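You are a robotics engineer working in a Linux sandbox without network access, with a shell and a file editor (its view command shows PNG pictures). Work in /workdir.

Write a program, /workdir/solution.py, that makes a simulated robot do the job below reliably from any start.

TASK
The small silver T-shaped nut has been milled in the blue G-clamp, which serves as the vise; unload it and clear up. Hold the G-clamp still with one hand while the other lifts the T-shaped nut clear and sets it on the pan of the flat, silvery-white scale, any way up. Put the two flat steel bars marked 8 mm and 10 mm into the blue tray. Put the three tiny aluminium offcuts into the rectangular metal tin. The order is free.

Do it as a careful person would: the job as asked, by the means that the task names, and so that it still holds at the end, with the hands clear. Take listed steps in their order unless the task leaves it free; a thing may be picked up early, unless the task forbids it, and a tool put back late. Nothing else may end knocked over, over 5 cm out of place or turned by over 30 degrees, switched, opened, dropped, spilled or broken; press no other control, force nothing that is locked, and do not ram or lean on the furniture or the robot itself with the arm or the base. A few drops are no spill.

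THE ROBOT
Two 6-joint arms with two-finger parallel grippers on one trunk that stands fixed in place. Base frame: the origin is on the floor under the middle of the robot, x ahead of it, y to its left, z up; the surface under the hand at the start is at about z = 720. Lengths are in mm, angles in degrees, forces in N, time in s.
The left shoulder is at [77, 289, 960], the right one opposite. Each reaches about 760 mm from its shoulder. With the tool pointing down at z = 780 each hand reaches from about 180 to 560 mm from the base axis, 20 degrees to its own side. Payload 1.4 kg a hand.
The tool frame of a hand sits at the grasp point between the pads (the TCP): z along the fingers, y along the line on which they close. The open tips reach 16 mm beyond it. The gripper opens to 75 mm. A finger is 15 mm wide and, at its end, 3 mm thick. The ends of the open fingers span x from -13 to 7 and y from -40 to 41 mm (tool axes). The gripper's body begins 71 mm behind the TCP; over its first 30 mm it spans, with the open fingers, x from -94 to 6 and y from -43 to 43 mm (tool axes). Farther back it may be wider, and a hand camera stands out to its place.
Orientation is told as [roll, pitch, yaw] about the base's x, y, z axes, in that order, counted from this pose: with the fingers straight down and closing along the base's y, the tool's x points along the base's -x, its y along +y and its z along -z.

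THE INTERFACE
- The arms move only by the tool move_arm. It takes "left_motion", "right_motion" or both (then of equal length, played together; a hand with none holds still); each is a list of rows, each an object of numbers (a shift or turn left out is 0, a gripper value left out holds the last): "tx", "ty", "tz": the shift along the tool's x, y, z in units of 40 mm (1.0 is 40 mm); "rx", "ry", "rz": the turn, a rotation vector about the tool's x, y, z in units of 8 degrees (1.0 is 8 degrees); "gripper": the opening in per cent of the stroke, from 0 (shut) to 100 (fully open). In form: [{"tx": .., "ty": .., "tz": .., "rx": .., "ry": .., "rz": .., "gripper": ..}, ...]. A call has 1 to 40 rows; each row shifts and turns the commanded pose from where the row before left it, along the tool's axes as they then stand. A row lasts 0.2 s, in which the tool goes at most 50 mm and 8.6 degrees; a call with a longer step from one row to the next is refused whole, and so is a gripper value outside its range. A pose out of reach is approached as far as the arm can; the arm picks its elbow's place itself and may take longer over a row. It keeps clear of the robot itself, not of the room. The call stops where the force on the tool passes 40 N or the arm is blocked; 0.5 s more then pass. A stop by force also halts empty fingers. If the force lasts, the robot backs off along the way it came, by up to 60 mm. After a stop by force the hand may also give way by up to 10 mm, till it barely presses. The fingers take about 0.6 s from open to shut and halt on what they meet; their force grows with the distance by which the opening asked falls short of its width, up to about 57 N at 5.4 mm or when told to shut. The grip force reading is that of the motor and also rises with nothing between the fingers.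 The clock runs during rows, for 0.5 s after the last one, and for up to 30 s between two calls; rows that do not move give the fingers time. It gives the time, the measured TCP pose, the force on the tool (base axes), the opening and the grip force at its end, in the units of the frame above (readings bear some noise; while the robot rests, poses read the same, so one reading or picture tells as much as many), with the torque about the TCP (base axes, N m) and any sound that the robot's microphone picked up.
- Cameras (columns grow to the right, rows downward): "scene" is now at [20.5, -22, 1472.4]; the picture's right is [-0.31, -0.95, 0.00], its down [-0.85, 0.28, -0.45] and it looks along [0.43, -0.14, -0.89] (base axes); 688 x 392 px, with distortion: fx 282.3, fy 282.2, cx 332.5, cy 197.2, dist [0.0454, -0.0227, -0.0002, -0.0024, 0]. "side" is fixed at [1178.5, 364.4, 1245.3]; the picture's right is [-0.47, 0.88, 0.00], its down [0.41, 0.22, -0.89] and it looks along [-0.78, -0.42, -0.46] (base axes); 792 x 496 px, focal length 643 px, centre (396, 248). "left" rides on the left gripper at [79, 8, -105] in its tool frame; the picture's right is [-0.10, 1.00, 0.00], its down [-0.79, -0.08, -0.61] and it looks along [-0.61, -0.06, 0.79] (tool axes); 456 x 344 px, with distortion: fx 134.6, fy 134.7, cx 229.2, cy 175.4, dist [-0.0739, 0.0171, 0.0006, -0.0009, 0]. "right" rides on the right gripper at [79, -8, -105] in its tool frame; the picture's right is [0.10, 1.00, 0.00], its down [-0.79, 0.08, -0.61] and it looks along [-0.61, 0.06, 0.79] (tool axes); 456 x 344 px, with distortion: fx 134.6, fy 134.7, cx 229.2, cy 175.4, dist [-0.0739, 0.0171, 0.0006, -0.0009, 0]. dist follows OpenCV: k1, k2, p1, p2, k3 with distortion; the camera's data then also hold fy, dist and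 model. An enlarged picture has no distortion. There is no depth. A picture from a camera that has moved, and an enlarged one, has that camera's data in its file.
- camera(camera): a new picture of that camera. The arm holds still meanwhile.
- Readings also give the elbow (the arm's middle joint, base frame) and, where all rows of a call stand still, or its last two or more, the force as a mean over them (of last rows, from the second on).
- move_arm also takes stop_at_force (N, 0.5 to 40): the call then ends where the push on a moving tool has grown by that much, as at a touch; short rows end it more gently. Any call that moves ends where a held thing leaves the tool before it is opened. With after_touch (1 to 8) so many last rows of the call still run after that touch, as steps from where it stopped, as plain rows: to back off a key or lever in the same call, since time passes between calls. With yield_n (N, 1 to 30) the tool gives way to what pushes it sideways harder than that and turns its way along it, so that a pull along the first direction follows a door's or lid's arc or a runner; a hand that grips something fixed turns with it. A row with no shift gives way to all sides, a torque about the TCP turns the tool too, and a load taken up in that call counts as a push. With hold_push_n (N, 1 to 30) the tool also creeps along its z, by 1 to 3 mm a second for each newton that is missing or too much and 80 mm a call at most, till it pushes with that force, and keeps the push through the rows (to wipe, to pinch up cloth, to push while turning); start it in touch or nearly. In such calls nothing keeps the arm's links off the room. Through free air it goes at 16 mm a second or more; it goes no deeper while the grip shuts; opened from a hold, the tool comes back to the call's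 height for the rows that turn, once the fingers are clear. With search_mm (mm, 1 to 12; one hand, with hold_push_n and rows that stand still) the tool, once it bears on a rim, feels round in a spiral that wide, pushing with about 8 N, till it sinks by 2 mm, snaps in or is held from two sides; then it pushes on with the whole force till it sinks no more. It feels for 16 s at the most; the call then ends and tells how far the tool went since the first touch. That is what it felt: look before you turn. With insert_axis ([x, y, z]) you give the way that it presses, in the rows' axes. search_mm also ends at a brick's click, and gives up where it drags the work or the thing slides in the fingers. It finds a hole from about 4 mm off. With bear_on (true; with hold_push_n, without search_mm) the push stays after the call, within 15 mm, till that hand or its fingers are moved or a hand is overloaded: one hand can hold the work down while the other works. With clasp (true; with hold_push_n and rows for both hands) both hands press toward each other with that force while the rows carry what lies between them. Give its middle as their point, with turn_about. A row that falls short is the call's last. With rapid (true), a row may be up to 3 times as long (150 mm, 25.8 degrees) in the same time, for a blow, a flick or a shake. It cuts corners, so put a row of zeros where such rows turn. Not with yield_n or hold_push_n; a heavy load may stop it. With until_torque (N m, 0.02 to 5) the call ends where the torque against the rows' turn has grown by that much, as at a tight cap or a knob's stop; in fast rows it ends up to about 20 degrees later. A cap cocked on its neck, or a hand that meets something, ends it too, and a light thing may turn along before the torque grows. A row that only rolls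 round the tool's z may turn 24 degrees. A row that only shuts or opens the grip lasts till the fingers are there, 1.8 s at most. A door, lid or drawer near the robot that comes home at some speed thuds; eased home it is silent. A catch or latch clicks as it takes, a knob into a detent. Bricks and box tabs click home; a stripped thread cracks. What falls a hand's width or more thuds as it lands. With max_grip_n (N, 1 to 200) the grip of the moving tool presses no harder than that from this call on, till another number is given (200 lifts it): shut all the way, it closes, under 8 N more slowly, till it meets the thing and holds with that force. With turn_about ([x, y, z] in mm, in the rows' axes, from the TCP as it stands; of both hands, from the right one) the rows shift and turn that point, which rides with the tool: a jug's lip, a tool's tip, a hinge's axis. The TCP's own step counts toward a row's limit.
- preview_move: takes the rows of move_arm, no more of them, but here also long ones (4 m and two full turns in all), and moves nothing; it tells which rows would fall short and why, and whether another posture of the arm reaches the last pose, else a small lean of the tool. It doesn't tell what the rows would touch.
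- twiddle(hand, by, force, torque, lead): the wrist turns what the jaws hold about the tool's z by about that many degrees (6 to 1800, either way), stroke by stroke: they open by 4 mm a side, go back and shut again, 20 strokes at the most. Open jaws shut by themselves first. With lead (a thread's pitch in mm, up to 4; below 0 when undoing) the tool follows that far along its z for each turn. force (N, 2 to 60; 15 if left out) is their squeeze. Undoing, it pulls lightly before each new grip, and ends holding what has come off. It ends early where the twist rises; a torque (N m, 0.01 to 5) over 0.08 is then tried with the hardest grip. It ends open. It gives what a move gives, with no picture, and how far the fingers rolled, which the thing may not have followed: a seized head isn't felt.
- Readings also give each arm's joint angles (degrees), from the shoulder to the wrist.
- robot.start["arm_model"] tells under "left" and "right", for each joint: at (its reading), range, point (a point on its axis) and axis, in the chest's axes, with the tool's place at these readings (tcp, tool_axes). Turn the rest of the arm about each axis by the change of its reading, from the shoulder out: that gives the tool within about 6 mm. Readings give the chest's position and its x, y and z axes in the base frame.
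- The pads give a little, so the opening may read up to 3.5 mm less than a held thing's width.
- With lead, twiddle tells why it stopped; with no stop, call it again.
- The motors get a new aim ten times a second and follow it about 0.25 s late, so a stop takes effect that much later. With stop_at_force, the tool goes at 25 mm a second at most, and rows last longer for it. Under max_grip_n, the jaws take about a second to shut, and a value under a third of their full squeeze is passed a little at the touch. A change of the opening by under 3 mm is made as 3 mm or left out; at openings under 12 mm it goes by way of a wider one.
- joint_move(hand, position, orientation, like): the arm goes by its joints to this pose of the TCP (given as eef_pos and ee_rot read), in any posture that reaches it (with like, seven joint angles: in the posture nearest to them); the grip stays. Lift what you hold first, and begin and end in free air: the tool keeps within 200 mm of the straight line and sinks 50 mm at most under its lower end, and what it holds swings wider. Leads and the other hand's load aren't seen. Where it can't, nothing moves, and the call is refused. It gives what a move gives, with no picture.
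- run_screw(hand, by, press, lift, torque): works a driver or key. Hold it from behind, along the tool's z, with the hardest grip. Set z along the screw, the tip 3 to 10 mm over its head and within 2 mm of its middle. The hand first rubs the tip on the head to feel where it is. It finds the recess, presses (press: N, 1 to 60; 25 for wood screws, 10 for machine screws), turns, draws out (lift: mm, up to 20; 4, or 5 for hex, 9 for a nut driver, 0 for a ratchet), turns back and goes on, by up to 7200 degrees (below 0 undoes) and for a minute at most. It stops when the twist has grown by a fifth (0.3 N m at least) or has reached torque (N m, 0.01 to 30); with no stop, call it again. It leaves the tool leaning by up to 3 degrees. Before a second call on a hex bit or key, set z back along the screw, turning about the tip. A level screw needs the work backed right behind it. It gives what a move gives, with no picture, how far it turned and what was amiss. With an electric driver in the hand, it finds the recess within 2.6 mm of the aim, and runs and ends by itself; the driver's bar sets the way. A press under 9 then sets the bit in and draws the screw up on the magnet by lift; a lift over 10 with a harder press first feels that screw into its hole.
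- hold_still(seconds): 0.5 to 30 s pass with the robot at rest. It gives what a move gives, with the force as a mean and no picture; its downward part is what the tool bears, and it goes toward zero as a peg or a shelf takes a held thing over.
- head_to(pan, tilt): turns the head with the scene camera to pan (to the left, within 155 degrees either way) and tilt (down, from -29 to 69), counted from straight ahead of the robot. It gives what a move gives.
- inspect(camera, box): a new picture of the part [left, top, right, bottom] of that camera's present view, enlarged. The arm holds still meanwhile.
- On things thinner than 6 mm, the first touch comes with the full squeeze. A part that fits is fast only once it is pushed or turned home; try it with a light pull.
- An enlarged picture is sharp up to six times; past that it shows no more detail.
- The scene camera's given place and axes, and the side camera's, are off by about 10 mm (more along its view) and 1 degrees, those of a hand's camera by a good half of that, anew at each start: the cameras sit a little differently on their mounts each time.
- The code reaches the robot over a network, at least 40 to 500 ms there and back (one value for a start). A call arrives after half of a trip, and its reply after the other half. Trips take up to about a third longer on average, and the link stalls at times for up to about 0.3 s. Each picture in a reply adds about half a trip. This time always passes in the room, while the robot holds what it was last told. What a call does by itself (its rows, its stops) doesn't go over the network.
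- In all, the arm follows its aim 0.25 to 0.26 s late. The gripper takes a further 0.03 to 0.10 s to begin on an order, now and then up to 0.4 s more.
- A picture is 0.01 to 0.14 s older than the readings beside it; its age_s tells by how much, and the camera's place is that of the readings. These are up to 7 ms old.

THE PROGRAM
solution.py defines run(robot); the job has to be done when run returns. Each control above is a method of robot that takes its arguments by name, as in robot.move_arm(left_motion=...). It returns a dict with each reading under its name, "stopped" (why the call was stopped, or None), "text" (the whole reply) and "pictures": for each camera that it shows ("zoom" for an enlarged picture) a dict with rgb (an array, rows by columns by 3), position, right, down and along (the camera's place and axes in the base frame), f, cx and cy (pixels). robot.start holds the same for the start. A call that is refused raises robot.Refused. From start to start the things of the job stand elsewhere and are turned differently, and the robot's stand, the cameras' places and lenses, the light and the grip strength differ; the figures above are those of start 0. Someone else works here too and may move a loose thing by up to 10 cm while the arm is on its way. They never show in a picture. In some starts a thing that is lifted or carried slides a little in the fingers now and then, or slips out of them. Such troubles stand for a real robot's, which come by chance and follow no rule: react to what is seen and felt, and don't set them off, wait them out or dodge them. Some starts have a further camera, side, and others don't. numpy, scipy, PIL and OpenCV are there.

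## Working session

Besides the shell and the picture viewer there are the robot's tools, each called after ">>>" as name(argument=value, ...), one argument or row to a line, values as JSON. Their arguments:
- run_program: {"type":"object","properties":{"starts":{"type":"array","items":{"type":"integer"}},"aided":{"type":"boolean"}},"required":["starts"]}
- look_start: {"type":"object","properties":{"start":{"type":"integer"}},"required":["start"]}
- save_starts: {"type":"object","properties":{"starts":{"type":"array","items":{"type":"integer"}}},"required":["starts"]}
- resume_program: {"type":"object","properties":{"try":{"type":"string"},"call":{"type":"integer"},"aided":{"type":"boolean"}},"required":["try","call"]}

Start 0 reads:
time_s: 0.0
left_eef_pos: [312.3, 115.6, 961.7]
left_ee_rot: [-0.6, -0.1, -0.2]
left_wrist_force: [-0.2, -0.6, 0.6]
left_ft_torque: [-0.03, 0.0, 0.0]
left_opening: 75.0
left_grasp_force: 0.2
left_joint angles: [31.7, 16.6, 0.0, 89.6, 73.4, 89.5, 31.5]
left_elbow: [141.0, 250.0, 1213.1]
right_eef_pos: [342.3, -197.9, 961.8]
right_ee_rot: [0.6, -0.4, -0.2]
right_wrist_force: [-0.1, -0.3, 0.8]
right_ft_torque: [0.0, -0.01, -0.04]
right_opening: 75.0
right_grasp_force: 0.0
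right_joint angles: [17.2, 14.9, 0.0, 91.8, 72.8, 89.6, 17.4]
right_elbow: [144.0, -274.0, 1214.9]
chest position: [0.0, -0.0, 960.0]
chest axes: [[1.0, -0.0002, 0.0], [0.0002, 1.0, 0.0], [0.0, 0.0, 1.0]]
head pan, tilt: [-18.3, 63.0]
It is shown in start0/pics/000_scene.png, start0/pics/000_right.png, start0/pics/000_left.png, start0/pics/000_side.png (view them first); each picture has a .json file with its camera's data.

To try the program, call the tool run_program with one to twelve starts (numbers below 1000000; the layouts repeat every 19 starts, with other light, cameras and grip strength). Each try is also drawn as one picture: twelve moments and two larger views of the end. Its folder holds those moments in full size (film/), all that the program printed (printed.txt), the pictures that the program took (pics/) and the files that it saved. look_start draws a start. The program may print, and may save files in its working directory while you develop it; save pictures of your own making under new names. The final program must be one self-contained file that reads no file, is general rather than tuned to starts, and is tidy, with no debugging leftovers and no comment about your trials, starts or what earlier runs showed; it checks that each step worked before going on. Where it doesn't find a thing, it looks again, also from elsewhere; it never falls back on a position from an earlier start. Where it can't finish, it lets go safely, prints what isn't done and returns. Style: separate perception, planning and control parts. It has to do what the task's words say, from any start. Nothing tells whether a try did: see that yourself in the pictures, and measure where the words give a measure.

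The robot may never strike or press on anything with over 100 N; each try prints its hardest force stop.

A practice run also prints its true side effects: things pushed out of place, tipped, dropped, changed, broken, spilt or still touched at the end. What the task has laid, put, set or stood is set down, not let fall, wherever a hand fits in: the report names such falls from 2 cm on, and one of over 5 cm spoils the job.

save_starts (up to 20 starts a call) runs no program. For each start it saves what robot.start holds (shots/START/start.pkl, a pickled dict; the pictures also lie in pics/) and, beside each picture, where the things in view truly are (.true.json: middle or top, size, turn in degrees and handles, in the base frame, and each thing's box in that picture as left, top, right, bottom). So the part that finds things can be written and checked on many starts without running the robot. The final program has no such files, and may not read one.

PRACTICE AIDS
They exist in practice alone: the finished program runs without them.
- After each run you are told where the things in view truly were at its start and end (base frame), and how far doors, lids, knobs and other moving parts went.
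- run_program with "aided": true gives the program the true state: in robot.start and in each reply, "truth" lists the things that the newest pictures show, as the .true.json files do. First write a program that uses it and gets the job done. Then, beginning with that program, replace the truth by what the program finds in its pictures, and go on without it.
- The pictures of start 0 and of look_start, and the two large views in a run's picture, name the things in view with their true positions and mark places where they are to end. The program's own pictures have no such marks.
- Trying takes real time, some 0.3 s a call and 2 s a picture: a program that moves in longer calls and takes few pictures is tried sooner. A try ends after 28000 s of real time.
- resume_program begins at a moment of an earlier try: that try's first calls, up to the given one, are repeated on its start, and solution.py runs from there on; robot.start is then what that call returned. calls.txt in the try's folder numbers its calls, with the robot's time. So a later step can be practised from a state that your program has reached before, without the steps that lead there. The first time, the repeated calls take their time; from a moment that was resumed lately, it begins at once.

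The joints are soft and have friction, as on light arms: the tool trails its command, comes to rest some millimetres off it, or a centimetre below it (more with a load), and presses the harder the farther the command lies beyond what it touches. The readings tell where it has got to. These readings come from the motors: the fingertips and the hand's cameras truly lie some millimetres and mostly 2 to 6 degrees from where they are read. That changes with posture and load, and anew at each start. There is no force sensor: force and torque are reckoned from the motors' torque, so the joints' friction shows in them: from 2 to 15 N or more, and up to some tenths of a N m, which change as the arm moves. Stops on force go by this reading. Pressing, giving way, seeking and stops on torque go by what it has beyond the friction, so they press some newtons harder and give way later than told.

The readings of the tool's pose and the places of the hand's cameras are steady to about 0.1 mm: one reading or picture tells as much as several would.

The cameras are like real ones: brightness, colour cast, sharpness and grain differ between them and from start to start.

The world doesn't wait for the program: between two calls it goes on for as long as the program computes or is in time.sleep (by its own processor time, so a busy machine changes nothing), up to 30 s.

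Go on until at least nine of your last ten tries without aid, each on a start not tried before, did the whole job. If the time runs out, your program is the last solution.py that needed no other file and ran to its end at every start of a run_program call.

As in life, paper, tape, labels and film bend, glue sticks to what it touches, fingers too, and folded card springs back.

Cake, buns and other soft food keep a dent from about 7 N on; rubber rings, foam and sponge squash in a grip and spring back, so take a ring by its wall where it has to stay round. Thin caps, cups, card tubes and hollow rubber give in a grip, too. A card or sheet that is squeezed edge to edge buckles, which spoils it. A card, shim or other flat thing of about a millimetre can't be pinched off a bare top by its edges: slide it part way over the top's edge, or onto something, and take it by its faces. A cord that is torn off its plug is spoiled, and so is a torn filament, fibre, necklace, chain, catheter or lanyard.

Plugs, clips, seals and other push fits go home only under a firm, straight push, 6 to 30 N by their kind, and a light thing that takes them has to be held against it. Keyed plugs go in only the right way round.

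```bash
cd /workdir; ls -laR . | head -50; cat start0/pics/*.json; nproc; free -g; python3 -V; pip list 2>/dev/null
```

```text
.:
total 16
drwxr-xr-x  4 agent agent 4096 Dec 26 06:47 .
drwxr-xr-x 22 root  root  4096 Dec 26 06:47 ..
drwxr-xr-x  2 agent agent 4096 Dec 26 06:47 pics
drwxr-xr-x  3 agent agent 4096 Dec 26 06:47 start0

./pics:
total 8
drwxr-xr-x 2 agent agent 4096 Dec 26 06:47 .
drwxr-xr-x 4 agent agent 4096 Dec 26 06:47 ..

./start0:
total 12
drwxr-xr-x 3 agent agent 4096 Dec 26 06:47 .
drwxr-xr-x 4 agent agent 4096 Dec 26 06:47 ..
drwxr-xr-x 2 agent agent 4096 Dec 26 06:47 pics

./start0/pics:
total 1364
drwxr-xr-x 2 agent agent   4096 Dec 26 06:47 .
drwxr-xr-x 3 agent agent   4096 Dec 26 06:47 ..
-rw-r--r-- 1 agent agent    277 Jan  1  1970 000_left.json
-rw-r--r-- 1 agent agent 197707 Jan  1  1970 000_left.png
-rw-r--r-- 1 agent agent    274 Jan  1  1970 000_right.json
-rw-r--r-- 1 agent agent 223522 Jan  1  1970 000_right.png
-rw-r--r-- 1 agent agent    275 Jan  1  1970 000_scene.json
-rw-r--r-- 1 agent agent 377695 Jan  1  1970 000_scene.png
-rw-r--r-- 1 agent agent    196 Jan  1  1970 000_side.json
-rw-r--r-- 1 agent agent 561764 Jan  1  1970 000_side.png
{"position": [233.4, 124.5, 1066.1], "right": [0.1014, 0.9948, -0.0102], "down": [0.7862, -0.0739, 0.6135], "along": [0.6096, -0.0703, -0.7896], "f": 134.6, "cx": 229.2, "cy": 175.4, "fy": 134.7, "dist": [-0.0739, 0.0171, 0.0006, -0.0009, 0], "model": "radial", "age_s": 0.101}{"position": [261.7, -205.8, 1065.8], "right": [-0.0931, 0.9956, 0.01], "down": [0.7836, 0.0671, 0.6176], "along": [0.6141, 0.0653, -0.7864], "f": 134.6, "cx": 229.2, "cy": 175.4, "fy": 134.7, "dist": [-0.0739, 0.0171, 0.0006, -0.0009, 0], "model": "radial", "age_s": 0.097}{"position": [20.5, -22.0, 1472.4], "right": [-0.3149,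 -0.9491, 0.0], "down": [-0.8457, 0.2806, -0.4539], "along": [0.4308, -0.1429, -0.8911], "f": 282.3, "cx": 332.5, "cy": 197.2, "fy": 282.2, "dist": [0.0454, -0.0227, -0.0002, -0.0024, 0], "model": "radial", "age_s": 0.09}{"position": [1178.5, 364.4, 1245.3], "right": [-0.469, 0.8832, 0.0], "down": [0.4082, 0.2168, -0.8868], "along": [-0.7832, -0.4159, -0.4622], "f": 642.7, "cx": 396.0, "cy": 248.0, "age_s": 0.108}2
               total        used        free      shared  buff/cache   available
Mem:               3           0           3           0           0           3
Swap:              0           0           0
Python 3.13.15
```

View /workdir/start0/pics/000_scene.png

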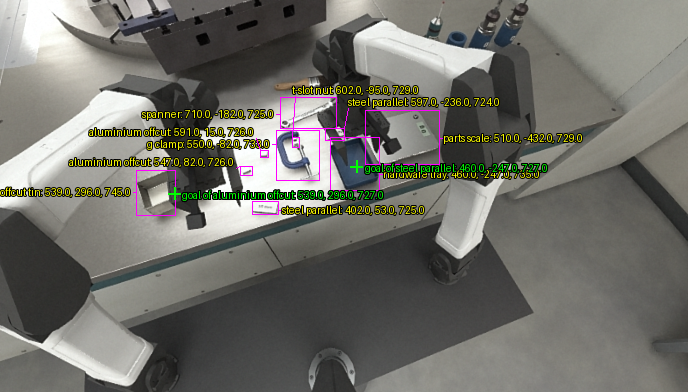

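View /workdir/start0/pics/000_right.png

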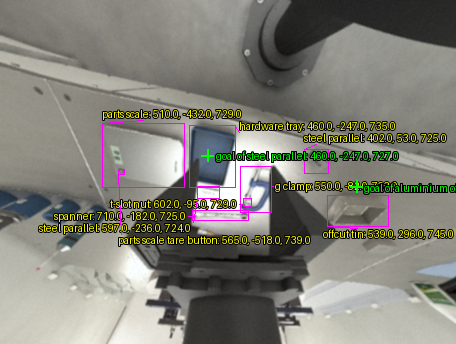

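View /workdir/start0/pics/000_left.png

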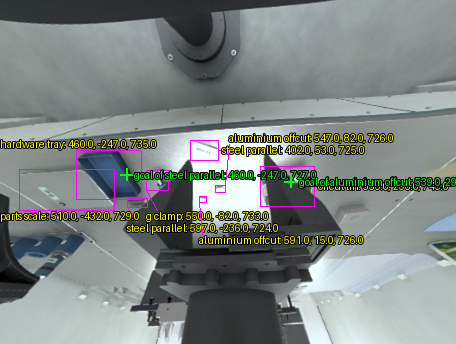

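View /workdir/start0/pics/000_side.png

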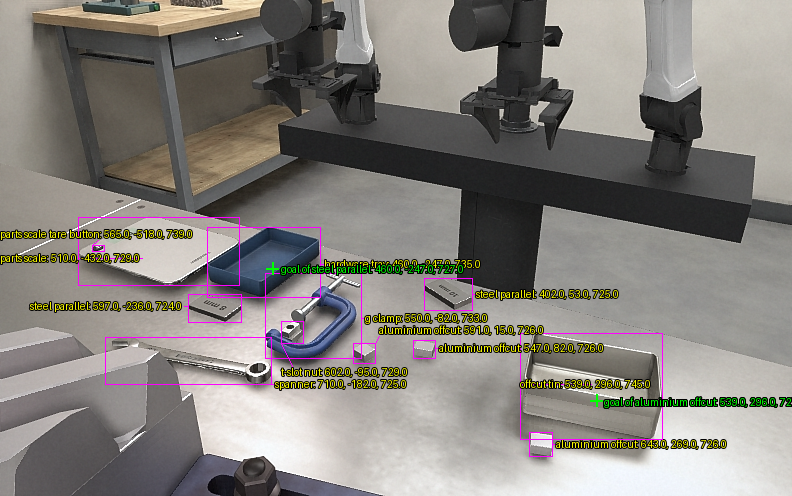

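>>> save_starts(
  starts=[0,1,2,3,4,5,6,7,8,9,10,11,12,13,14,15,16,17,18],
)

```text
shots/0: start.pkl, pics/000_scene.true.json, pics/000_right.true.json, pics/000_left.true.json, pics/000_side.true.json
shots/1: start.pkl, pics/000_scene.true.json, pics/000_right.true.json, pics/000_left.true.json, pics/000_side.true.json
shots/2: start.pkl, pics/000_scene.true.json, pics/000_right.true.json, pics/000_left.true.json, pics/000_side.true.json
shots/3: start.pkl, pics/000_scene.true.json, pics/000_right.true.json, pics/000_left.true.json, pics/000_side.true.json
shots/4: start.pkl, pics/000_scene.true.json, pics/000_right.true.json, pics/000_left.true.json, pics/000_side.true.json
shots/5: start.pkl, pics/000_scene.true.json, pics/000_right.true.json, pics/000_left.true.json, pics/000_side.true.json
shots/6: start.pkl, pics/000_scene.true.json, pics/000_right.true.json, pics/000_left.true.json, pics/000_side.true.json
shots/7: start.pkl, pics/000_scene.true.json, pics/000_right.true.json, pics/000_left.true.json, pics/000_side.true.json
shots/8: start.pkl, pics/000_scene.true.json, pics/000_right.true.json, pics/000_left.true.json, pics/000_side.true.json
shots/9: start.pkl, pics/000_scene.true.json, pics/000_right.true.json, pics/000_left.true.json, pics/000_side.true.json
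shots/10: start.pkl, pics/000_scene.true.json, pics/000_right.true.json, pics/000_left.true.json, pics/000_side.true.json
shots/11: start.pkl, pics/000_scene.true.json, pics/000_right.true.json, pics/000_left.true.json, pics/000_side.true.json
shots/12: start.pkl, pics/000_scene.true.json, pics/000_right.true.json, pics/000_left.true.json, pics/000_side.true.json
shots/13: start.pkl, pics/000_scene.true.json, pics/000_right.true.json, pics/000_left.true.json, pics/000_side.true.json
shots/14: start.pkl, pics/000_scene.true.json, pics/000_right.true.json, pics/000_left.true.json, pics/000_side.true.json
shots/15: start.pkl, pics/000_scene.true.json, pics/000_right.true.json, pics/000_left.true.json, pics/000_side.true.json
shots/16: start.pkl, pics/000_scene.true.json, pics/000_right.true.json, pics/000_left.true.json, pics/000_side.true.json
shots/17: start.pkl, pics/000_scene.true.json, pics/000_right.true.json, pics/000_left.true.json, pics/000_side.true.json
shots/18: start.pkl, pics/000_scene.true.json, pics/000_right.true.json, pics/000_left.true.json, pics/000_side.true.json
```

>>> look_start(
  start=1,
)

```text
time_s: 0.0
left_eef_pos: [311.3, 116.7, 982.8]
left_ee_rot: [-0.4, 0.0, -0.3]
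left_wrist_force: [0.0, -1.5, -0.7]
left_ft_torque: [-0.01, -0.02, 0.01]
left_opening: 75.0
left_grasp_force: 0.0
left_joint angles: [31.7, 16.5, 0.0, 84.9, 78.4, 89.7, 31.4]
left_elbow: [140.9, 250.1, 1213.0]
right_eef_pos: [346.6, -188.9, 961.5]
right_ee_rot: [0.4, -0.1, -0.1]
right_wrist_force: [-0.4, -0.6, 0.0]
right_ft_torque: [-0.02, 0.0, 0.02]
right_opening: 75.0
right_grasp_force: 0.0
right_joint angles: [18.4, 16.7, 0.0, 89.5, 73.5, 89.7, 18.5]
right_elbow: [151.1, -270.1, 1213.1]
chest position: [0.0, -0.0, 960.0]
chest axes: [[1.0, -0.0002, 0.0], [0.0002, 1.0, 0.0], [0.0, 0.0, 1.0]]
head pan, tilt: [-9.7, 68.8]
pictures: runs/002_start1/pics/000_scene.png, runs/002_start1/pics/000_right.png, runs/002_start1/pics/000_left.png, runs/002_start1/pics/000_side.png
```

```bash
cd /workdir; cat shots/0/pics/000_side.true.json; echo; ls shots/0/pics; python3 -c "
import pickle
d=pickle.load(open('shots/0/start.pkl','rb'))
for k,v in d.items():
    if k=='pictures':
        for c,p in v.items(): print(c,{kk:(vv if kk!='rgb' else vv.shape) for kk,vv in p.items()})
    else: print(repr(k),repr(v))
"; python3 -c "import numpy,scipy,cv2,PIL; print(numpy.__version__,scipy.__version__,cv2.__version__,PIL.__version__)"; python3 -c "import torch"; python3 -c "import matplotlib"; python3 -c "import sklearn"; which gcc g++ cc clang; lscpu | head -40
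```

```text
{"time_s": 0.0, "things": [{"name": "g clamp", "centre": [550.0, -82.0, 733.0], "size": [194.0, 99.0, 27.0], "yaw": 0.0, "tilt": 0, "foot_top_z": [720.0, 747.0], "handles": [[575.0, -44.0, 730.0]], "box": [265, 273, 361, 358]}, {"name": "t-slot nut", "centre": [602.0, -95.0, 729.0], "size": [22.0, 26.0, 18.0], "yaw": -90.0, "tilt": 0, "foot_top_z": [720.0, 738.0], "box": [281, 321, 303, 343]}, {"name": "parts scale pan", "top": [510.0, -414.0, 738.0], "size": [146.0, 140.0], "yaw": 0.0}, {"name": "steel parallel", "centre": [402.0, 53.0, 725.0], "size": [70.0, 35.0, 10.0], "yaw": -115.0, "tilt": 0, "foot_top_z": [720.0, 730.0], "box": [424, 278, 472, 310]}, {"name": "hardware tray", "centre": [460.0, -247.0, 735.0], "size": [160.0, 110.0, 30.0], "yaw": 0.0, "tilt": 0, "foot_top_z": [720.0, 750.0], "box": [207, 227, 320, 297]}, {"name": "steel parallel", "centre": [597.0, -236.0, 724.0], "size": [70.0, 35.0, 8.0], "yaw": -91.0, "tilt": 0, "foot_top_z": [720.0, 728.0], "box": [188, 294, 241, 322]}, {"name": "aluminium offcut", "centre": [643.0, 269.0, 726.0], "size": [23.0, 20.0, 12.0], "yaw": -75.0, "tilt": 0, "foot_top_z": [720.0, 732.0], "box": [529, 432, 552, 456]}, {"name": "offcut tin", "centre": [539.0, 296.0, 745.0], "size": [150.0, 100.0, 50.0], "yaw": 100.0, "tilt": 0, "foot_top_z": [720.0, 770.0], "box": [520, 333, 662, 439]}, {"name": "aluminium offcut", "centre": [547.0, 82.0, 726.0], "size": [26.0, 18.0, 12.0], "yaw": -79.0, "tilt": 0, "foot_top_z": [720.0, 732.0], "box": [413, 340, 435, 358]}, {"name": "aluminium offcut", "centre": [591.0, 15.0, 726.0], "size": [20.0, 22.0, 12.0], "yaw": 165.0, "tilt": 0, "foot_top_z": [720.0, 732.0], "box": [353, 343, 375, 363]}, {"name": "parts scale", "centre": [510.0, -432.0, 729.0], "size": [170.0, 220.0, 18.0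], "yaw": 0.0, "tilt": 0, "foot_top_z": [720.0, 738.0], "box": [78, 217, 239, 285]}, {"name": "spanner", "centre": [710.0, -182.0, 725.0], "size": [235.0, 44.0, 12.0], "yaw": -78.0, "tilt": 1, "foot_top_z": [718.0, 733.0], "handles": [[710.0, -183.0, 725.0]], "box": [105, 337, 271, 384]}, {"name": "parts scale tare button", "centre": [565.0, -518.0, 739.0], "handles": [[565.0, -518.0, 741.0]], "moves": "slides", "axis": [0.0, 0.0, -1.0], "now": -0.0, "shut_open": [0.0, 2.0], "box": [92, 245, 104, 251]}]}
000_left.json
000_left.png
000_left.true.json
000_right.json
000_right.png
000_right.true.json
000_scene.json
000_scene.png
000_scene.true.json
000_side.json
000_side.png
000_side.true.json
'stopped' None
'text' 'time_s: 0.0\nleft_eef_pos: [312.3, 115.6, 961.7]\nleft_ee_rot: [-0.6, -0.1, -0.2]\nleft_wrist_force: [-0.2, -0.6, 0.6]\nleft_ft_torque: [-0.03, 0.0, 0.0]\nleft_opening: 75.0\nleft_grasp_force: 0.2\nleft_joint angles: [31.7, 16.6, 0.0, 89.6, 73.4, 89.5, 31.5]\nleft_elbow: [141.0, 250.0, 1213.1]\nright_eef_pos: [342.3, -197.9, 961.8]\nright_ee_rot: [0.6, -0.4, -0.2]\nright_wrist_force: [-0.1, -0.3, 0.8]\nright_ft_torque: [0.0, -0.01, -0.04]\nright_opening: 75.0\nright_grasp_force: 0.0\nright_joint angles: [17.2, 14.9, 0.0, 91.8, 72.8, 89.6, 17.4]\nright_elbow: [144.0, -274.0, 1214.9]\nchest position: [0.0, -0.0, 960.0]\nchest axes: [[1.0, -0.0002, 0.0], [0.0002, 1.0, 0.0], [0.0, 0.0, 1.0]]\nhead pan, tilt: [-18.3, 63.0]'
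'time_s' 0.0
'left_eef_pos' [312.3, 115.6, 961.7]
'left_ee_rot' [-0.6, -0.1, -0.2]
'left_wrist_force' [-0.2, -0.6, 0.6]
'left_ft_torque' [-0.03, 0.0, 0.0]
'left_opening' 75.0
'left_grasp_force' 0.2
'left_joint angles' [31.7, 16.6, 0.0, 89.6, 73.4, 89.5, 31.5]
'left_elbow' [141.0, 250.0, 1213.1]
'right_eef_pos' [342.3, -197.9, 961.8]
'right_ee_rot' [0.6, -0.4, -0.2]
'right_wrist_force' [-0.1, -0.3, 0.8]
'right_ft_torque' [0.0, -0.01, -0.04]
'right_opening' 75.0
'right_grasp_force' 0.0
'right_joint angles' [17.2, 14.9, 0.0, 91.8, 72.8, 89.6, 17.4]
'right_elbow' [144.0, -274.0, 1214.9]
'chest position' [0.0, -0.0, 960.0]
'chest axes' [[1.0, -0.0002, 0.0], [0.0002, 1.0, 0.0], [0.0, 0.0, 1.0]]
'head pan, tilt' [-18.3, 63.0]
scene {'position': array([  20.5,  -22. , 1472.4]), 'right': array([-0.3149, -0.9491,  0.    ]), 'down': array([-0.8457,  0.2806, -0.4539]), 'along': array([ 0.4308, -0.1429, -0.8911]), 'f': 282.3, 'cx': 332.5, 'cy': 197.2, 'fy': 282.2, 'dist': array([ 0.0454, -0.0227, -0.0002, -0.0024,  0.    ]), 'model': 'radial', 'age_s': 0.09, 'rgb': (392, 688, 3)}
right {'position': array([ 261.7, -205.8, 1065.8]), 'right': array([-0.0931,  0.9956,  0.01  ]), 'down': array([0.7836, 0.0671, 0.6176]), 'along': array([ 0.6141,  0.0653, -0.7864]), 'f': 134.6, 'cx': 229.2, 'cy': 175.4, 'fy': 134.7, 'dist': array([-0.0739,  0.0171,  0.0006, -0.0009,  0.    ]), 'model': 'radial', 'age_s': 0.097, 'rgb': (344, 456, 3)}
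left {'position': array([ 233.4,  124.5, 1066.1]), 'right': array([ 0.1014,  0.9948, -0.0102]), 'down': array([ 0.7862, -0.0739,  0.6135]), 'along': array([ 0.6096, -0.0703, -0.7896]), 'f': 134.6, 'cx': 229.2, 'cy': 175.4, 'fy': 134.7, 'dist': array([-0.0739,  0.0171,  0.0006, -0.0009,  0.    ]), 'model': 'radial', 'age_s': 0.101, 'rgb': (344, 456, 3)}
side {'position': array([1178.5,  364.4, 1245.3]), 'right': array([-0.469 ,  0.8832,  0.    ]), 'down': array([ 0.4082,  0.2168, -0.8868]), 'along': array([-0.7832, -0.4159, -0.4622]), 'f': 642.7, 'cx': 396.0, 'cy': 248.0, 'age_s': 0.108, 'rgb': (496, 792, 3)}
'arm_model' {'left': {'at': [31.7, 16.57, 0.0, 89.62, 73.36, 89.53, 31.53], 'range': [[-148.0, 173.0], [-88.0, 118.0], [0.0, 0.0], [2.0, 175.0], [-88.0, 88.0], [2.0, 178.0], [-118.0, 118.0]], 'point': [[60.0, 300.0, -40.9], [77.0, 289.5, 0.0], [77.0, 289.5, 0.0], [141.1, 249.9, 253.0], [355.5, 117.5, 242.3], [389.6, 96.5, 168.7], [356.1, 116.8, 133.0]], 'axis': [[0.0, 0.0, -1.0], [0.5254, 0.8508, 0.0], [0.0, 0.0, 0.0], [0.5254, 0.8508, 0.0], [0.5254, 0.8508, 0.0], [0.8508, -0.5254, 0.0079], [-0.0024, 0.0111, 0.9999]], 'slides': [False, False, False, False, False, False, False], 'tcp': [312.4, 115.5, 1.9], 'tool_axes': [[-1.0, 0.0029, -0.0024], [0.003, 0.9999, -0.0111], [0.0024, -0.0111, -0.9999]]}, 'right': {'at': [17.17, 14.88, 0.0, 91.79, 72.77, 89.6, 17.37], 'range': [[-148.0, 173.0], [-88.0, 118.0], [0.0, 0.0], [2.0, 175.0], [-88.0, 88.0], [2.0, 178.0], [-118.0, 118.0]], 'point': [[60.0, -300.0, -40.9], [79.1, -294.1, 0.0], [79.1, -294.1, 0.0], [143.9, -274.1, 255.1], [384.6, -199.7, 242.3], [423.0, -187.8, 168.7], [385.5, -199.2, 133.0]], 'axis': [[0.0, 0.0, 1.0], [-0.2952, 0.9554, 0.0], [0.0, 0.0, 0.0], [-0.2952, 0.9554, 0.0], [-0.2952, 0.9554, 0.0], [-0.9554,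 -0.2952, -0.0098], [0.0073, 0.0096, -0.9999]], 'slides': [False, False, False, False, False, False, False], 'tcp': [342.5, -197.8, 1.7], 'tool_axes': [[-1.0, 0.0035, -0.0072], [0.0034, 0.9999, 0.0096], [0.0073, 0.0096, -0.9999]]}}
2.3.5 1.16.1 4.12.0 12.3.0Traceback (most recent call last):
  File "<string>", line 1, in <module>
    import torch
ModuleNotFoundError: No module named 'torch'
Traceback (most recent call last):
  File "<string>", line 1, in <module>
    import matplotlib
ModuleNotFoundError: No module named 'matplotlib'
Traceback (most recent call last):
  File "<string>", line 1, in <module>
    import sklearn
ModuleNotFoundError: No module named 'sklearn'
which: no gcc in (/usr/local/sbin:/usr/local/bin:/usr/sbin:/usr/bin:/sbin:/bin)
which: no g++ in (/usr/local/sbin:/usr/local/bin:/usr/sbin:/usr/bin:/sbin:/bin)
which: no cc in (/usr/local/sbin:/usr/local/bin:/usr/sbin:/usr/bin:/sbin:/bin)
which: no clang in (/usr/local/sbin:/usr/local/bin:/usr/sbin:/usr/bin:/sbin:/bin)
bash: lscpu: command not found
```

View /workdir/shots/0/pics/000_side.png

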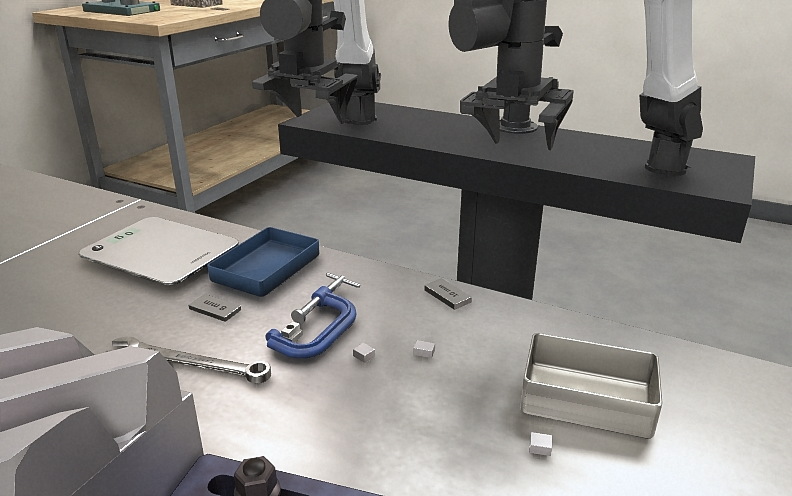

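View /workdir/shots/0/pics/000_scene.png

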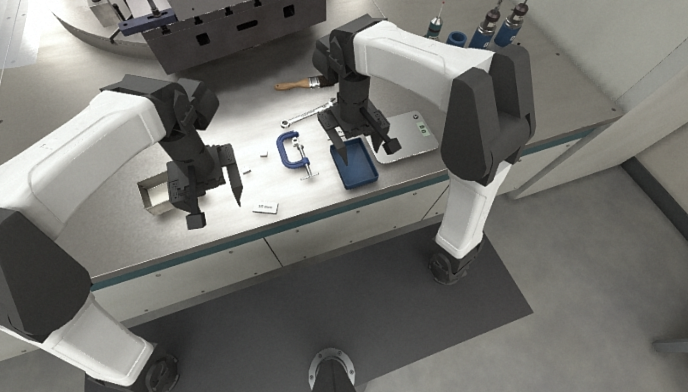

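```bash
cd /workdir; cat > lay.py <<'E'
import json,pickle,glob,numpy as np,cv2
for s in range(19):
    th={}
    for f in glob.glob(f'shots/{s}/pics/*.true.json'):
        for t in json.load(open(f))['things']:
            c=t.get('centre',t.get('top'))
            th[(t['name'],tuple(c))]=t
    d=pickle.load(open(f'shots/{s}/start.pkl','rb'))
    print('==',s,list(d['pictures']),d['left_eef_pos'],d['right_eef_pos'],d['head pan, tilt'])
    for k in sorted(th):
        t=th[k]
        if 'tare' in k[0]: continue
        print('   ',k[0],k[1],t.get('size'),t.get('yaw'),t.get('handles',''))
E
python3 lay.py
```

```text
== 0 ['scene', 'right', 'left', 'side'] [312.3, 115.6, 961.7] [342.3, -197.9, 961.8] [-18.3, 63.0]
    aluminium offcut (547.0, 82.0, 726.0) [26.0, 18.0, 12.0] -79.0 
    aluminium offcut (591.0, 15.0, 726.0) [20.0, 22.0, 12.0] 165.0 
    aluminium offcut (643.0, 269.0, 726.0) [23.0, 20.0, 12.0] -75.0 
    g clamp (550.0, -82.0, 733.0) [194.0, 99.0, 27.0] 0.0 [[575.0, -44.0, 730.0]]
    hardware tray (460.0, -247.0, 735.0) [160.0, 110.0, 30.0] 0.0 
    offcut tin (539.0, 296.0, 745.0) [150.0, 100.0, 50.0] 100.0 
    parts scale (510.0, -432.0, 729.0) [170.0, 220.0, 18.0] 0.0 
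    parts scale pan (510.0, -414.0, 738.0) [146.0, 140.0] 0.0 
    spanner (710.0, -182.0, 725.0) [235.0, 44.0, 12.0] -78.0 [[710.0, -183.0, 725.0]]
    steel parallel (402.0, 53.0, 725.0) [70.0, 35.0, 10.0] -115.0 
    steel parallel (597.0, -236.0, 724.0) [70.0, 35.0, 8.0] -91.0 
    t-slot nut (602.0, -95.0, 729.0) [22.0, 26.0, 18.0] -90.0 
== 1 ['scene', 'right', 'left', 'side'] [311.3, 116.7, 982.8] [346.6, -188.9, 961.5] [-9.7, 68.8]
    aluminium offcut (521.0, 151.0, 726.0) [26.0, 18.0, 12.0] -156.0 
    aluminium offcut (559.0, 14.0, 726.0) [20.0, 22.0, 12.0] -161.0 
    aluminium offcut (718.0, 234.0, 726.0) [23.0, 20.0, 12.0] -62.0 
    g clamp (550.0, -65.0, 733.0) [194.0, 99.0, 27.0] 0.0 [[575.0, -27.0, 730.0]]
    hardware tray (460.0, -230.0, 735.0) [160.0, 110.0, 30.0] 0.0 
    offcut tin (502.0, 278.0, 745.0) [150.0, 100.0, 50.0] 140.0 
    parts scale (510.0, -415.0, 729.0) [170.0, 220.0, 18.0] 0.0 
    parts scale pan (510.0, -397.0, 738.0) [146.0, 140.0] 0.0 
    spanner (710.0, -165.0, 725.0) [235.0, 44.0, 12.0] -78.0 [[710.0, -166.0, 725.0]]
    steel parallel (410.0, 45.0, 725.0) [70.0, 35.0, 10.0] 1.0 
    steel parallel (595.0, -156.0, 724.0) [70.0, 35.0, 8.0] -168.0 
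    t-slot nut (602.0, -78.0, 729.0) [22.0, 26.0, 18.0] -90.0 
== 2 ['scene', 'right', 'left', 'side'] [272.1, 26.6, 991.5] [332.0, -212.7, 998.1] [-12.7, 66.2]
    aluminium offcut (346.0, 9.0, 726.0) [20.0, 22.0, 12.0] -171.0 
    aluminium offcut (540.0, 62.0, 726.0) [26.0, 18.0, 12.0] -20.0 
    aluminium offcut (693.0, 31.0, 726.0) [23.0, 20.0, 12.0] 94.0 
    g clamp (500.0, -148.0, 733.0) [194.0, 99.0, 27.0] 0.0 [[524.0, -110.0, 730.0]]
    hardware tray (410.0, -313.0, 735.0) [160.0, 110.0, 30.0] 0.0 
    offcut tin (437.0, 270.0, 745.0) [150.0, 100.0, 50.0] -36.0 
    parts scale (460.0, -498.0, 729.0) [170.0, 220.0, 18.0] 0.0 
    parts scale pan (460.0, -480.0, 738.0) [146.0, 140.0] 0.0 
    spanner (660.0, -248.0, 725.0) [235.0, 44.0, 12.0] -78.0 [[659.0, -249.0, 725.0]]
    steel parallel (430.0, -47.0, 725.0) [70.0, 35.0, 10.0] -30.0 
    steel parallel (558.0, -319.0, 724.0) [70.0, 35.0, 8.0] 130.0 
    t-slot nut (552.0, -161.0, 729.0) [22.0, 26.0, 18.0] -90.0 
== 3 ['scene', 'right', 'left', 'side'] [263.1, 68.3, 1009.4] [322.3, -227.3, 961.4] [-4.0, 64.0]
    aluminium offcut (603.0, 56.0, 726.0) [26.0, 18.0, 12.0] -61.0 
    aluminium offcut (606.0, 99.0, 726.0) [20.0, 22.0, 12.0] -174.0 
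    aluminium offcut (703.0, 170.0, 726.0) [23.0, 20.0, 12.0] 34.0 
    g clamp (550.0, -108.0, 733.0) [194.0, 99.0, 27.0] 0.0 [[574.0, -70.0, 730.0]]
    hardware tray (454.0, -266.0, 735.0) [160.0, 110.0, 30.0] -174.0 
    offcut tin (426.0, 172.0, 745.0) [150.0, 100.0, 50.0] 142.0 
    parts scale (510.0, -458.0, 729.0) [170.0, 220.0, 18.0] 0.0 
    parts scale pan (510.0, -440.0, 738.0) [146.0, 140.0] 0.0 
    steel parallel (506.0, -11.0, 725.0) [70.0, 35.0, 10.0] 92.0 
    steel parallel (592.0, -303.0, 724.0) [70.0, 35.0, 8.0] 0.0 
    t-slot nut (602.0, -121.0, 729.0) [22.0, 26.0, 18.0] -90.0 
== 4 ['scene', 'right', 'left', 'side'] [260.7, 78.4, 1011.6] [295.2, -154.6, 1009.1] [11.9, 50.5]
    aluminium offcut (545.0, -46.0, 726.0) [26.0, 18.0, 12.0] 178.0 
    aluminium offcut (590.0, 87.0, 726.0) [20.0, 22.0, 12.0] -127.0 
    aluminium offcut (660.0, 161.0, 726.0) [23.0, 20.0, 12.0] 14.0 
    g clamp (550.0, -145.0, 733.0) [194.0, 99.0, 27.0] 0.0 [[574.0, -107.0, 730.0]]
    hardware tray (460.0, -310.0, 735.0) [160.0, 110.0, 30.0] 0.0 
    offcut tin (546.0, 306.0, 745.0) [150.0, 100.0, 50.0] 126.0 
    parts scale pan (510.0, -477.0, 738.0) [146.0, 140.0] 0.0 
    steel parallel (414.0, -16.0, 725.0) [70.0, 35.0, 10.0] 33.0 
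    steel parallel (610.0, -266.0, 724.0) [70.0, 35.0, 8.0] 68.0 
    t-slot nut (602.0, -158.0, 729.0) [22.0, 26.0, 18.0] -90.0 
== 5 ['scene', 'right', 'left', 'side'] [262.4, 71.8, 987.9] [349.7, -181.1, 961.3] [-27.8, 55.7]
    aluminium offcut (372.0, 77.0, 726.0) [20.0, 22.0, 12.0] -77.0 
    aluminium offcut (513.0, 99.0, 726.0) [26.0, 18.0, 12.0] 12.0 
    aluminium offcut (663.0, 133.0, 726.0) [23.0, 20.0, 12.0] 162.0 
    g clamp (500.0, -123.0, 733.0) [194.0, 99.0, 27.0] 0.0 [[524.0, -85.0, 730.0]]
    hardware tray (410.0, -288.0, 735.0) [160.0, 110.0, 30.0] 0.0 
    offcut tin (375.0, 227.0, 745.0) [150.0, 100.0, 50.0] -15.0 
    parts scale (460.0, -473.0, 729.0) [170.0, 220.0, 18.0] 0.0 
    parts scale pan (460.0, -455.0, 738.0) [146.0, 140.0] 0.0 
    spanner (660.0, -223.0, 725.0) [235.0, 44.0, 12.0] -78.0 [[659.0, -224.0, 725.0]]
    steel parallel (342.0, -20.0, 725.0) [70.0, 35.0, 10.0] -1.0 
    steel parallel (543.0, -260.0, 724.0) [70.0, 35.0, 8.0] 151.0 
    t-slot nut (552.0, -136.0, 729.0) [22.0, 26.0, 18.0] -90.0 
== 6 ['scene', 'right', 'left', 'side'] [273.7, 5.9, 962.4] [305.2, -250.0, 1018.8] [-21.3, 65.4]
    aluminium offcut (453.0, -25.0, 726.0) [20.0, 22.0, 12.0] -172.0 
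    aluminium offcut (558.0, 20.0, 726.0) [26.0, 18.0, 12.0] -69.0 
    aluminium offcut (725.0, 91.0, 726.0) [23.0, 20.0, 12.0] -153.0 
    g clamp (550.0, -240.0, 733.0) [194.0, 99.0, 27.0] 0.0 [[574.0, -202.0, 730.0]]
    hardware tray (430.0, -392.0, 735.0) [160.0, 110.0, 30.0] 13.0 
    offcut tin (415.0, 126.0, 745.0) [150.0, 100.0, 50.0] -141.0 
    parts scale pan (510.0, -572.0, 738.0) [146.0, 140.0] 0.0 
    steel parallel (377.0, -211.0, 725.0) [70.0, 35.0, 10.0] -58.0 
    steel parallel (609.0, -418.0, 724.0) [70.0, 35.0, 8.0] 13.0 
    t-slot nut (602.0, -253.0, 729.0) [22.0, 26.0, 18.0] -90.0 
== 7 ['scene', 'right', 'left', 'side'] [261.9, 81.7, 1006.5] [297.6, -152.1, 985.5] [-10.2, 53.8]
    aluminium offcut (489.0, 120.0, 726.0) [20.0, 22.0, 12.0] 168.0 
    aluminium offcut (568.0, -1.0, 726.0) [26.0, 18.0, 12.0] 83.0 
    aluminium offcut (658.0, 323.0, 726.0) [23.0, 20.0, 12.0] -179.0 
    g clamp (500.0, -101.0, 733.0) [194.0, 99.0, 27.0] 0.0 [[524.0, -63.0, 730.0]]
    hardware tray (385.0, -235.0, 735.0) [160.0, 110.0, 30.0] -12.0 
    offcut tin (524.0, 288.0, 745.0) [150.0, 100.0, 50.0] 130.0 
    parts scale (460.0, -451.0, 729.0) [170.0, 220.0, 18.0] 0.0 
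    parts scale pan (460.0, -433.0, 738.0) [146.0, 140.0] 0.0 
    spanner (660.0, -201.0, 725.0) [235.0, 44.0, 12.0] -78.0 [[659.0, -202.0, 725.0]]
    steel parallel (363.0, 14.0, 725.0) [70.0, 35.0, 10.0] -124.0 
    steel parallel (544.0, -285.0, 724.0) [70.0, 35.0, 8.0] -65.0 
    t-slot nut (552.0, -114.0, 729.0) [22.0, 26.0, 18.0] -90.0 
== 8 ['scene', 'right', 'left', 'side'] [323.6, 81.0, 962.8] [330.2, -214.9, 961.3] [-11.9, 65.2]
    aluminium offcut (380.0, 91.0, 726.0) [26.0, 18.0, 12.0] 39.0 
    aluminium offcut (505.0, 37.0, 726.0) [20.0, 22.0, 12.0] -141.0 
    aluminium offcut (645.0, 293.0, 726.0) [23.0, 20.0, 12.0] -108.0 
    g clamp (500.0, -86.0, 733.0) [194.0, 99.0, 27.0] 0.0 [[525.0, -48.0, 730.0]]
    hardware tray (408.0, -222.0, 735.0) [160.0, 110.0, 30.0] 8.0 
    offcut tin (450.0, 191.0, 745.0) [150.0, 100.0, 50.0] -17.0 
    parts scale (460.0, -436.0, 729.0) [170.0, 220.0, 18.0] 0.0 
    parts scale pan (460.0, -418.0, 738.0) [146.0, 140.0] 0.0 
    spanner (660.0, -186.0, 725.0) [235.0, 44.0, 12.0] -78.0 [[660.0, -187.0, 725.0]]
    steel parallel (358.0, 25.0, 725.0) [70.0, 35.0, 10.0] 23.0 
    steel parallel (546.0, -281.0, 724.0) [70.0, 35.0, 8.0] -177.0 
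    t-slot nut (552.0, -99.0, 729.0) [22.0, 26.0, 18.0] -90.0 
== 9 ['scene', 'right', 'left', 'side'] [297.5, 152.9, 1006.0] [281.2, -434.1, 958.1] [14.0, 54.8]
    aluminium offcut (396.0, 169.0, 726.0) [20.0, 22.0, 12.0] -56.0 
    aluminium offcut (492.0, 242.0, 726.0) [26.0, 18.0, 12.0] -164.0 
    aluminium offcut (614.0, 298.0, 726.0) [23.0, 20.0, 12.0] -151.0 
    g clamp (550.0, 30.0, 733.0) [194.0, 99.0, 27.0] 0.0 [[575.0, 68.0, 730.0]]
    hardware tray (455.0, -111.0, 735.0) [160.0, 110.0, 30.0] -168.0 
    offcut tin (502.0, 363.0, 745.0) [150.0, 100.0, 50.0] 89.0 
    parts scale (510.0, -320.0, 729.0) [170.0, 220.0, 18.0] 0.0 
    parts scale pan (510.0, -302.0, 738.0) [146.0, 140.0] 0.0 
    steel parallel (432.0, 117.0, 725.0) [70.0, 35.0, 10.0] -179.0 
    steel parallel (612.0, -150.0, 724.0) [70.0, 35.0, 8.0] -89.0 
    t-slot nut (602.0, 17.0, 729.0) [22.0, 26.0, 18.0] -90.0 
== 10 ['scene', 'right', 'left', 'side'] [270.8, 40.9, 1003.7] [323.9, -298.7, 961.3] [-26.3, 67.9]
    aluminium offcut (411.0, 39.0, 726.0) [26.0, 18.0, 12.0] 113.0 
    aluminium offcut (457.0, 24.0, 726.0) [20.0, 22.0, 12.0] -125.0 
    aluminium offcut (521.0, 50.0, 726.0) [23.0, 20.0, 12.0] 33.0 
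    g clamp (450.0, -184.0, 733.0) [194.0, 99.0, 27.0] 0.0 [[474.0, -146.0, 730.0]]
    hardware tray (340.0, -332.0, 735.0) [160.0, 110.0, 30.0] 15.0 
    offcut tin (339.0, 226.0, 745.0) [150.0, 100.0, 50.0] 110.0 
    parts scale (410.0, -534.0, 729.0) [170.0, 220.0, 18.0] 0.0 
    parts scale pan (410.0, -516.0, 738.0) [146.0, 140.0] 0.0 
    spanner (610.0, -284.0, 725.0) [235.0, 44.0, 12.0] -78.0 [[609.0, -285.0, 725.0]]
    steel parallel (295.0, -52.0, 725.0) [70.0, 35.0, 10.0] -104.0 
    steel parallel (475.0, -336.0, 724.0) [70.0, 35.0, 8.0] -65.0 
    t-slot nut (502.0, -197.0, 729.0) [22.0, 26.0, 18.0] -90.0 
== 11 ['scene', 'right', 'left', 'side'] [354.5, 176.1, 962.1] [297.6, -149.1, 1010.1] [9.1, 68.8]
    aluminium offcut (346.0, 204.0, 726.0) [20.0, 22.0, 12.0] -99.0 
    aluminium offcut (534.0, 31.0, 726.0) [26.0, 18.0, 12.0] -35.0 
    aluminium offcut (585.0, 114.0, 726.0) [23.0, 20.0, 12.0] -140.0 
    g clamp (500.0, -53.0, 733.0) [194.0, 99.0, 27.0] 0.0 [[525.0, -15.0, 730.0]]
    hardware tray (399.0, -185.0, 735.0) [160.0, 110.0, 30.0] 173.0 
    offcut tin (470.0, 255.0, 745.0) [150.0, 100.0, 50.0] -136.0 
    parts scale (460.0, -403.0, 729.0) [170.0, 220.0, 18.0] 0.0 
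    parts scale pan (460.0, -385.0, 738.0) [146.0, 140.0] 0.0 
    steel parallel (445.0, 49.0, 725.0) [70.0, 35.0, 10.0] 125.0 
    steel parallel (559.0, -186.0, 724.0) [70.0, 35.0, 8.0] -81.0 
    t-slot nut (552.0, -66.0, 729.0) [22.0, 26.0, 18.0] -90.0 
== 12 ['scene', 'right', 'left', 'side'] [281.0, 409.7, 1003.4] [270.8, 22.3, 962.1] [21.3, 56.1]
    aluminium offcut (275.0, 298.0, 726.0) [20.0, 22.0, 12.0] -65.0 
    aluminium offcut (293.0, 343.0, 726.0) [26.0, 18.0, 12.0] -80.0 
    aluminium offcut (556.0, 573.0, 726.0) [23.0, 20.0, 12.0] -54.0 
    ball-nose milling tool (475.0, 692.0, 750.0) [63.0, 63.0, 192.0] 53.0 
    g clamp (527.0, 251.0, 733.0) [194.0, 99.0, 27.0] 45.0 [[517.0, 295.0, 730.0]]
    hardware tray (580.0, 71.0, 735.0) [160.0, 110.0, 30.0] 45.0 
    offcut tin (245.0, 517.0, 745.0) [150.0, 100.0, 50.0] 35.0 
    parts scale pan (733.0, -12.0, 738.0) [146.0, 140.0] 45.0 
    steel parallel (401.0, 124.0, 725.0) [70.0, 35.0, 10.0] -67.0 
    steel parallel (689.0, 146.0, 724.0) [70.0, 35.0, 8.0] -132.0 
    t-slot nut (573.0, 279.0, 729.0) [22.0, 26.0, 18.0] -45.0 
== 13 ['scene', 'right', 'left', 'side'] [273.6, -9.3, 962.8] [361.0, -295.5, 961.3] [-4.5, 62.6]
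    aluminium offcut (278.0, 20.0, 726.0) [20.0, 22.0, 12.0] 9.0 
    aluminium offcut (513.0, -8.0, 726.0) [26.0, 18.0, 12.0] -17.0 
    aluminium offcut (639.0, 9.0, 726.0) [23.0, 20.0, 12.0] 159.0 
    g clamp (450.0, -189.0, 733.0) [194.0, 99.0, 27.0] 0.0 [[474.0, -151.0, 730.0]]
    hardware tray (360.0, -354.0, 735.0) [160.0, 110.0, 30.0] 0.0 
    offcut tin (493.0, 116.0, 745.0) [150.0, 100.0, 50.0] 14.0 
    parts scale (410.0, -539.0, 729.0) [170.0, 220.0, 18.0] 0.0 
    parts scale pan (410.0, -521.0, 738.0) [146.0, 140.0] 0.0 
    spanner (610.0, -288.0, 725.0) [235.0, 44.0, 12.0] -78.0 [[609.0, -289.0, 725.0]]
    steel parallel (280.0, -196.0, 725.0) [70.0, 35.0, 10.0] 93.0 
    steel parallel (479.0, -356.0, 724.0) [70.0, 35.0, 8.0] 94.0 
    t-slot nut (502.0, -202.0, 729.0) [22.0, 26.0, 18.0] -90.0 
== 14 ['scene', 'right', 'left', 'side'] [304.2, 134.3, 1007.7] [311.5, -116.3, 961.2] [9.0, 61.2]
    aluminium offcut (468.0, 225.0, 726.0) [20.0, 22.0, 12.0] -123.0 
    aluminium offcut (515.0, 145.0, 726.0) [26.0, 18.0, 12.0] -4.0 
    aluminium offcut (644.0, 184.0, 726.0) [23.0, 20.0, 12.0] -47.0 
    g clamp (500.0, -63.0, 733.0) [194.0, 99.0, 27.0] 0.0 [[525.0, -25.0, 730.0]]
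    hardware tray (368.0, -192.0, 735.0) [160.0, 110.0, 30.0] 7.0 
    offcut tin (540.0, 386.0, 745.0) [150.0, 100.0, 50.0] 26.0 
    parts scale (460.0, -413.0, 729.0) [170.0, 220.0, 18.0] 0.0 
    parts scale pan (460.0, -395.0, 738.0) [146.0, 140.0] 0.0 
    spanner (660.0, -163.0, 725.0) [235.0, 44.0, 12.0] -78.0 [[660.0, -164.0, 725.0]]
    steel parallel (330.0, 19.0, 725.0) [70.0, 35.0, 10.0] 162.0 
    steel parallel (522.0, -213.0, 724.0) [70.0, 35.0, 8.0] -42.0 
    t-slot nut (552.0, -76.0, 729.0) [22.0, 26.0, 18.0] -90.0 
== 15 ['scene', 'right', 'left', 'side'] [307.1, 131.7, 997.7] [263.1, -68.3, 990.0] [9.5, 60.9]
    aluminium offcut (511.0, 129.0, 726.0) [26.0, 18.0, 12.0] 77.0 
    aluminium offcut (552.0, 128.0, 726.0) [20.0, 22.0, 12.0] 43.0 
    aluminium offcut (664.0, 237.0, 726.0) [23.0, 20.0, 12.0] 101.0 
    g clamp (500.0, 26.0, 733.0) [194.0, 99.0, 27.0] 0.0 [[525.0, 64.0, 730.0]]
    hardware tray (410.0, -139.0, 735.0) [160.0, 110.0, 30.0] 0.0 
    offcut tin (364.0, 321.0, 745.0) [150.0, 100.0, 50.0] 66.0 
    parts scale (460.0, -324.0, 729.0) [170.0, 220.0, 18.0] 0.0 
    parts scale pan (460.0, -306.0, 738.0) [146.0, 140.0] 0.0 
    steel parallel (353.0, 140.0, 725.0) [70.0, 35.0, 10.0] -80.0 
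    steel parallel (555.0, -80.0, 724.0) [70.0, 35.0, 8.0] -42.0 
    t-slot nut (552.0, 13.0, 729.0) [22.0, 26.0, 18.0] -90.0 
== 16 ['scene', 'right', 'left', 'side'] [265.0, 65.0, 961.6] [307.5, -128.4, 961.8] [-6.9, 55.4]
    aluminium offcut (407.0, 208.0, 726.0) [20.0, 22.0, 12.0] -42.0 
    aluminium offcut (507.0, 26.0, 726.0) [26.0, 18.0, 12.0] -27.0 
    aluminium offcut (654.0, 194.0, 726.0) [23.0, 20.0, 12.0] -108.0 
    g clamp (500.0, -64.0, 733.0) [194.0, 99.0, 27.0] 0.0 [[525.0, -26.0, 730.0]]
    hardware tray (410.0, -229.0, 735.0) [160.0, 110.0, 30.0] 0.0 
    offcut tin (536.0, 244.0, 745.0) [150.0, 100.0, 50.0] -73.0 
    parts scale (460.0, -414.0, 729.0) [170.0, 220.0, 18.0] 0.0 
    parts scale pan (460.0, -396.0, 738.0) [146.0, 140.0] 0.0 
    spanner (660.0, -164.0, 725.0) [235.0, 44.0, 12.0] -78.0 [[660.0, -165.0, 725.0]]
    steel parallel (345.0, -117.0, 725.0) [70.0, 35.0, 10.0] 114.0 
    steel parallel (562.0, -249.0, 724.0) [70.0, 35.0, 8.0] 133.0 
    t-slot nut (552.0, -77.0, 729.0) [22.0, 26.0, 18.0] -90.0 
== 17 ['scene', 'right', 'left', 'side'] [271.6, 33.0, 962.0] [336.4, -204.8, 961.2] [-11.8, 66.9]
    aluminium offcut (268.0, 1.0, 726.0) [20.0, 22.0, 12.0] -70.0 
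    aluminium offcut (354.0, 83.0, 726.0) [26.0, 18.0, 12.0] 107.0 
    aluminium offcut (570.0, 102.0, 726.0) [23.0, 20.0, 12.0] -153.0 
    g clamp (450.0, -133.0, 733.0) [194.0, 99.0, 27.0] 0.0 [[474.0, -95.0, 730.0]]
    hardware tray (360.0, -298.0, 735.0) [160.0, 110.0, 30.0] 0.0 
    offcut tin (403.0, 213.0, 745.0) [150.0, 100.0, 50.0] 105.0 
    parts scale (410.0, -483.0, 729.0) [170.0, 220.0, 18.0] 0.0 
    parts scale pan (410.0, -465.0, 738.0) [146.0, 140.0] 0.0 
    spanner (610.0, -233.0, 725.0) [235.0, 44.0, 12.0] -78.0 [[609.0, -234.0, 725.0]]
    steel parallel (281.0, -73.0, 725.0) [70.0, 35.0, 10.0] 55.0 
    steel parallel (492.0, -303.0, 724.0) [70.0, 35.0, 8.0] 27.0 
    t-slot nut (502.0, -146.0, 729.0) [22.0, 26.0, 18.0] -90.0 
== 18 ['scene', 'right', 'left', 'side'] [265.2, 62.1, 962.0] [330.4, -214.2, 961.6] [-22.1, 60.2]
    aluminium offcut (463.0, 12.0, 726.0) [26.0, 18.0, 12.0] 73.0 
    aluminium offcut (509.0, 96.0, 726.0) [20.0, 22.0, 12.0] 24.0 
    aluminium offcut (637.0, 129.0, 726.0) [23.0, 20.0, 12.0] 12.0 
    g clamp (450.0, -100.0, 733.0) [194.0, 99.0, 27.0] 0.0 [[474.0, -62.0, 730.0]]
    hardware tray (339.0, -246.0, 735.0) [160.0, 110.0, 30.0] 92.0 
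    offcut tin (339.0, 256.0, 745.0) [150.0, 100.0, 50.0] -155.0 
    parts scale (410.0, -450.0, 729.0) [170.0, 220.0, 18.0] 0.0 
    parts scale pan (410.0, -432.0, 738.0) [146.0, 140.0] 0.0 
    spanner (610.0, -200.0, 725.0) [235.0, 44.0, 12.0] -78.0 [[609.0, -201.0, 725.0]]
    steel parallel (338.0, 16.0, 725.0) [70.0, 35.0, 10.0] -145.0 
    steel parallel (466.0, -234.0, 724.0) [70.0, 35.0, 8.0] 73.0 
    t-slot nut (502.0, -113.0, 729.0) [22.0, 26.0, 18.0] -90.0 
```

```bash
cd /workdir; mkdir -p v; python3 -c "
import cv2,numpy as np
for g,(a,b) in enumerate([(1,10),(10,19)]):
    ims=[cv2.imread(f'shots/{s}/pics/000_scene.png') for s in range(a,b)]
    print([i.shape for i in ims])
    ims=[cv2.resize(i,(688,392)) for i in ims]
    cv2.imwrite(f'v/scene{g}.png',np.vstack([np.hstack(ims[i*3:i*3+3]) for i in range(3)]))
"
```

```text
[(392, 688, 3), (392, 688, 3), (392, 688, 3), (392, 688, 3), (392, 688, 3), (392, 688, 3), (392, 688, 3), (392, 688, 3), (392, 688, 3)]
[(392, 688, 3), (392, 688, 3), (392, 688, 3), (392, 688, 3), (392, 688, 3), (392, 688, 3), (392, 688, 3), (392, 688, 3), (392, 688, 3)]
```

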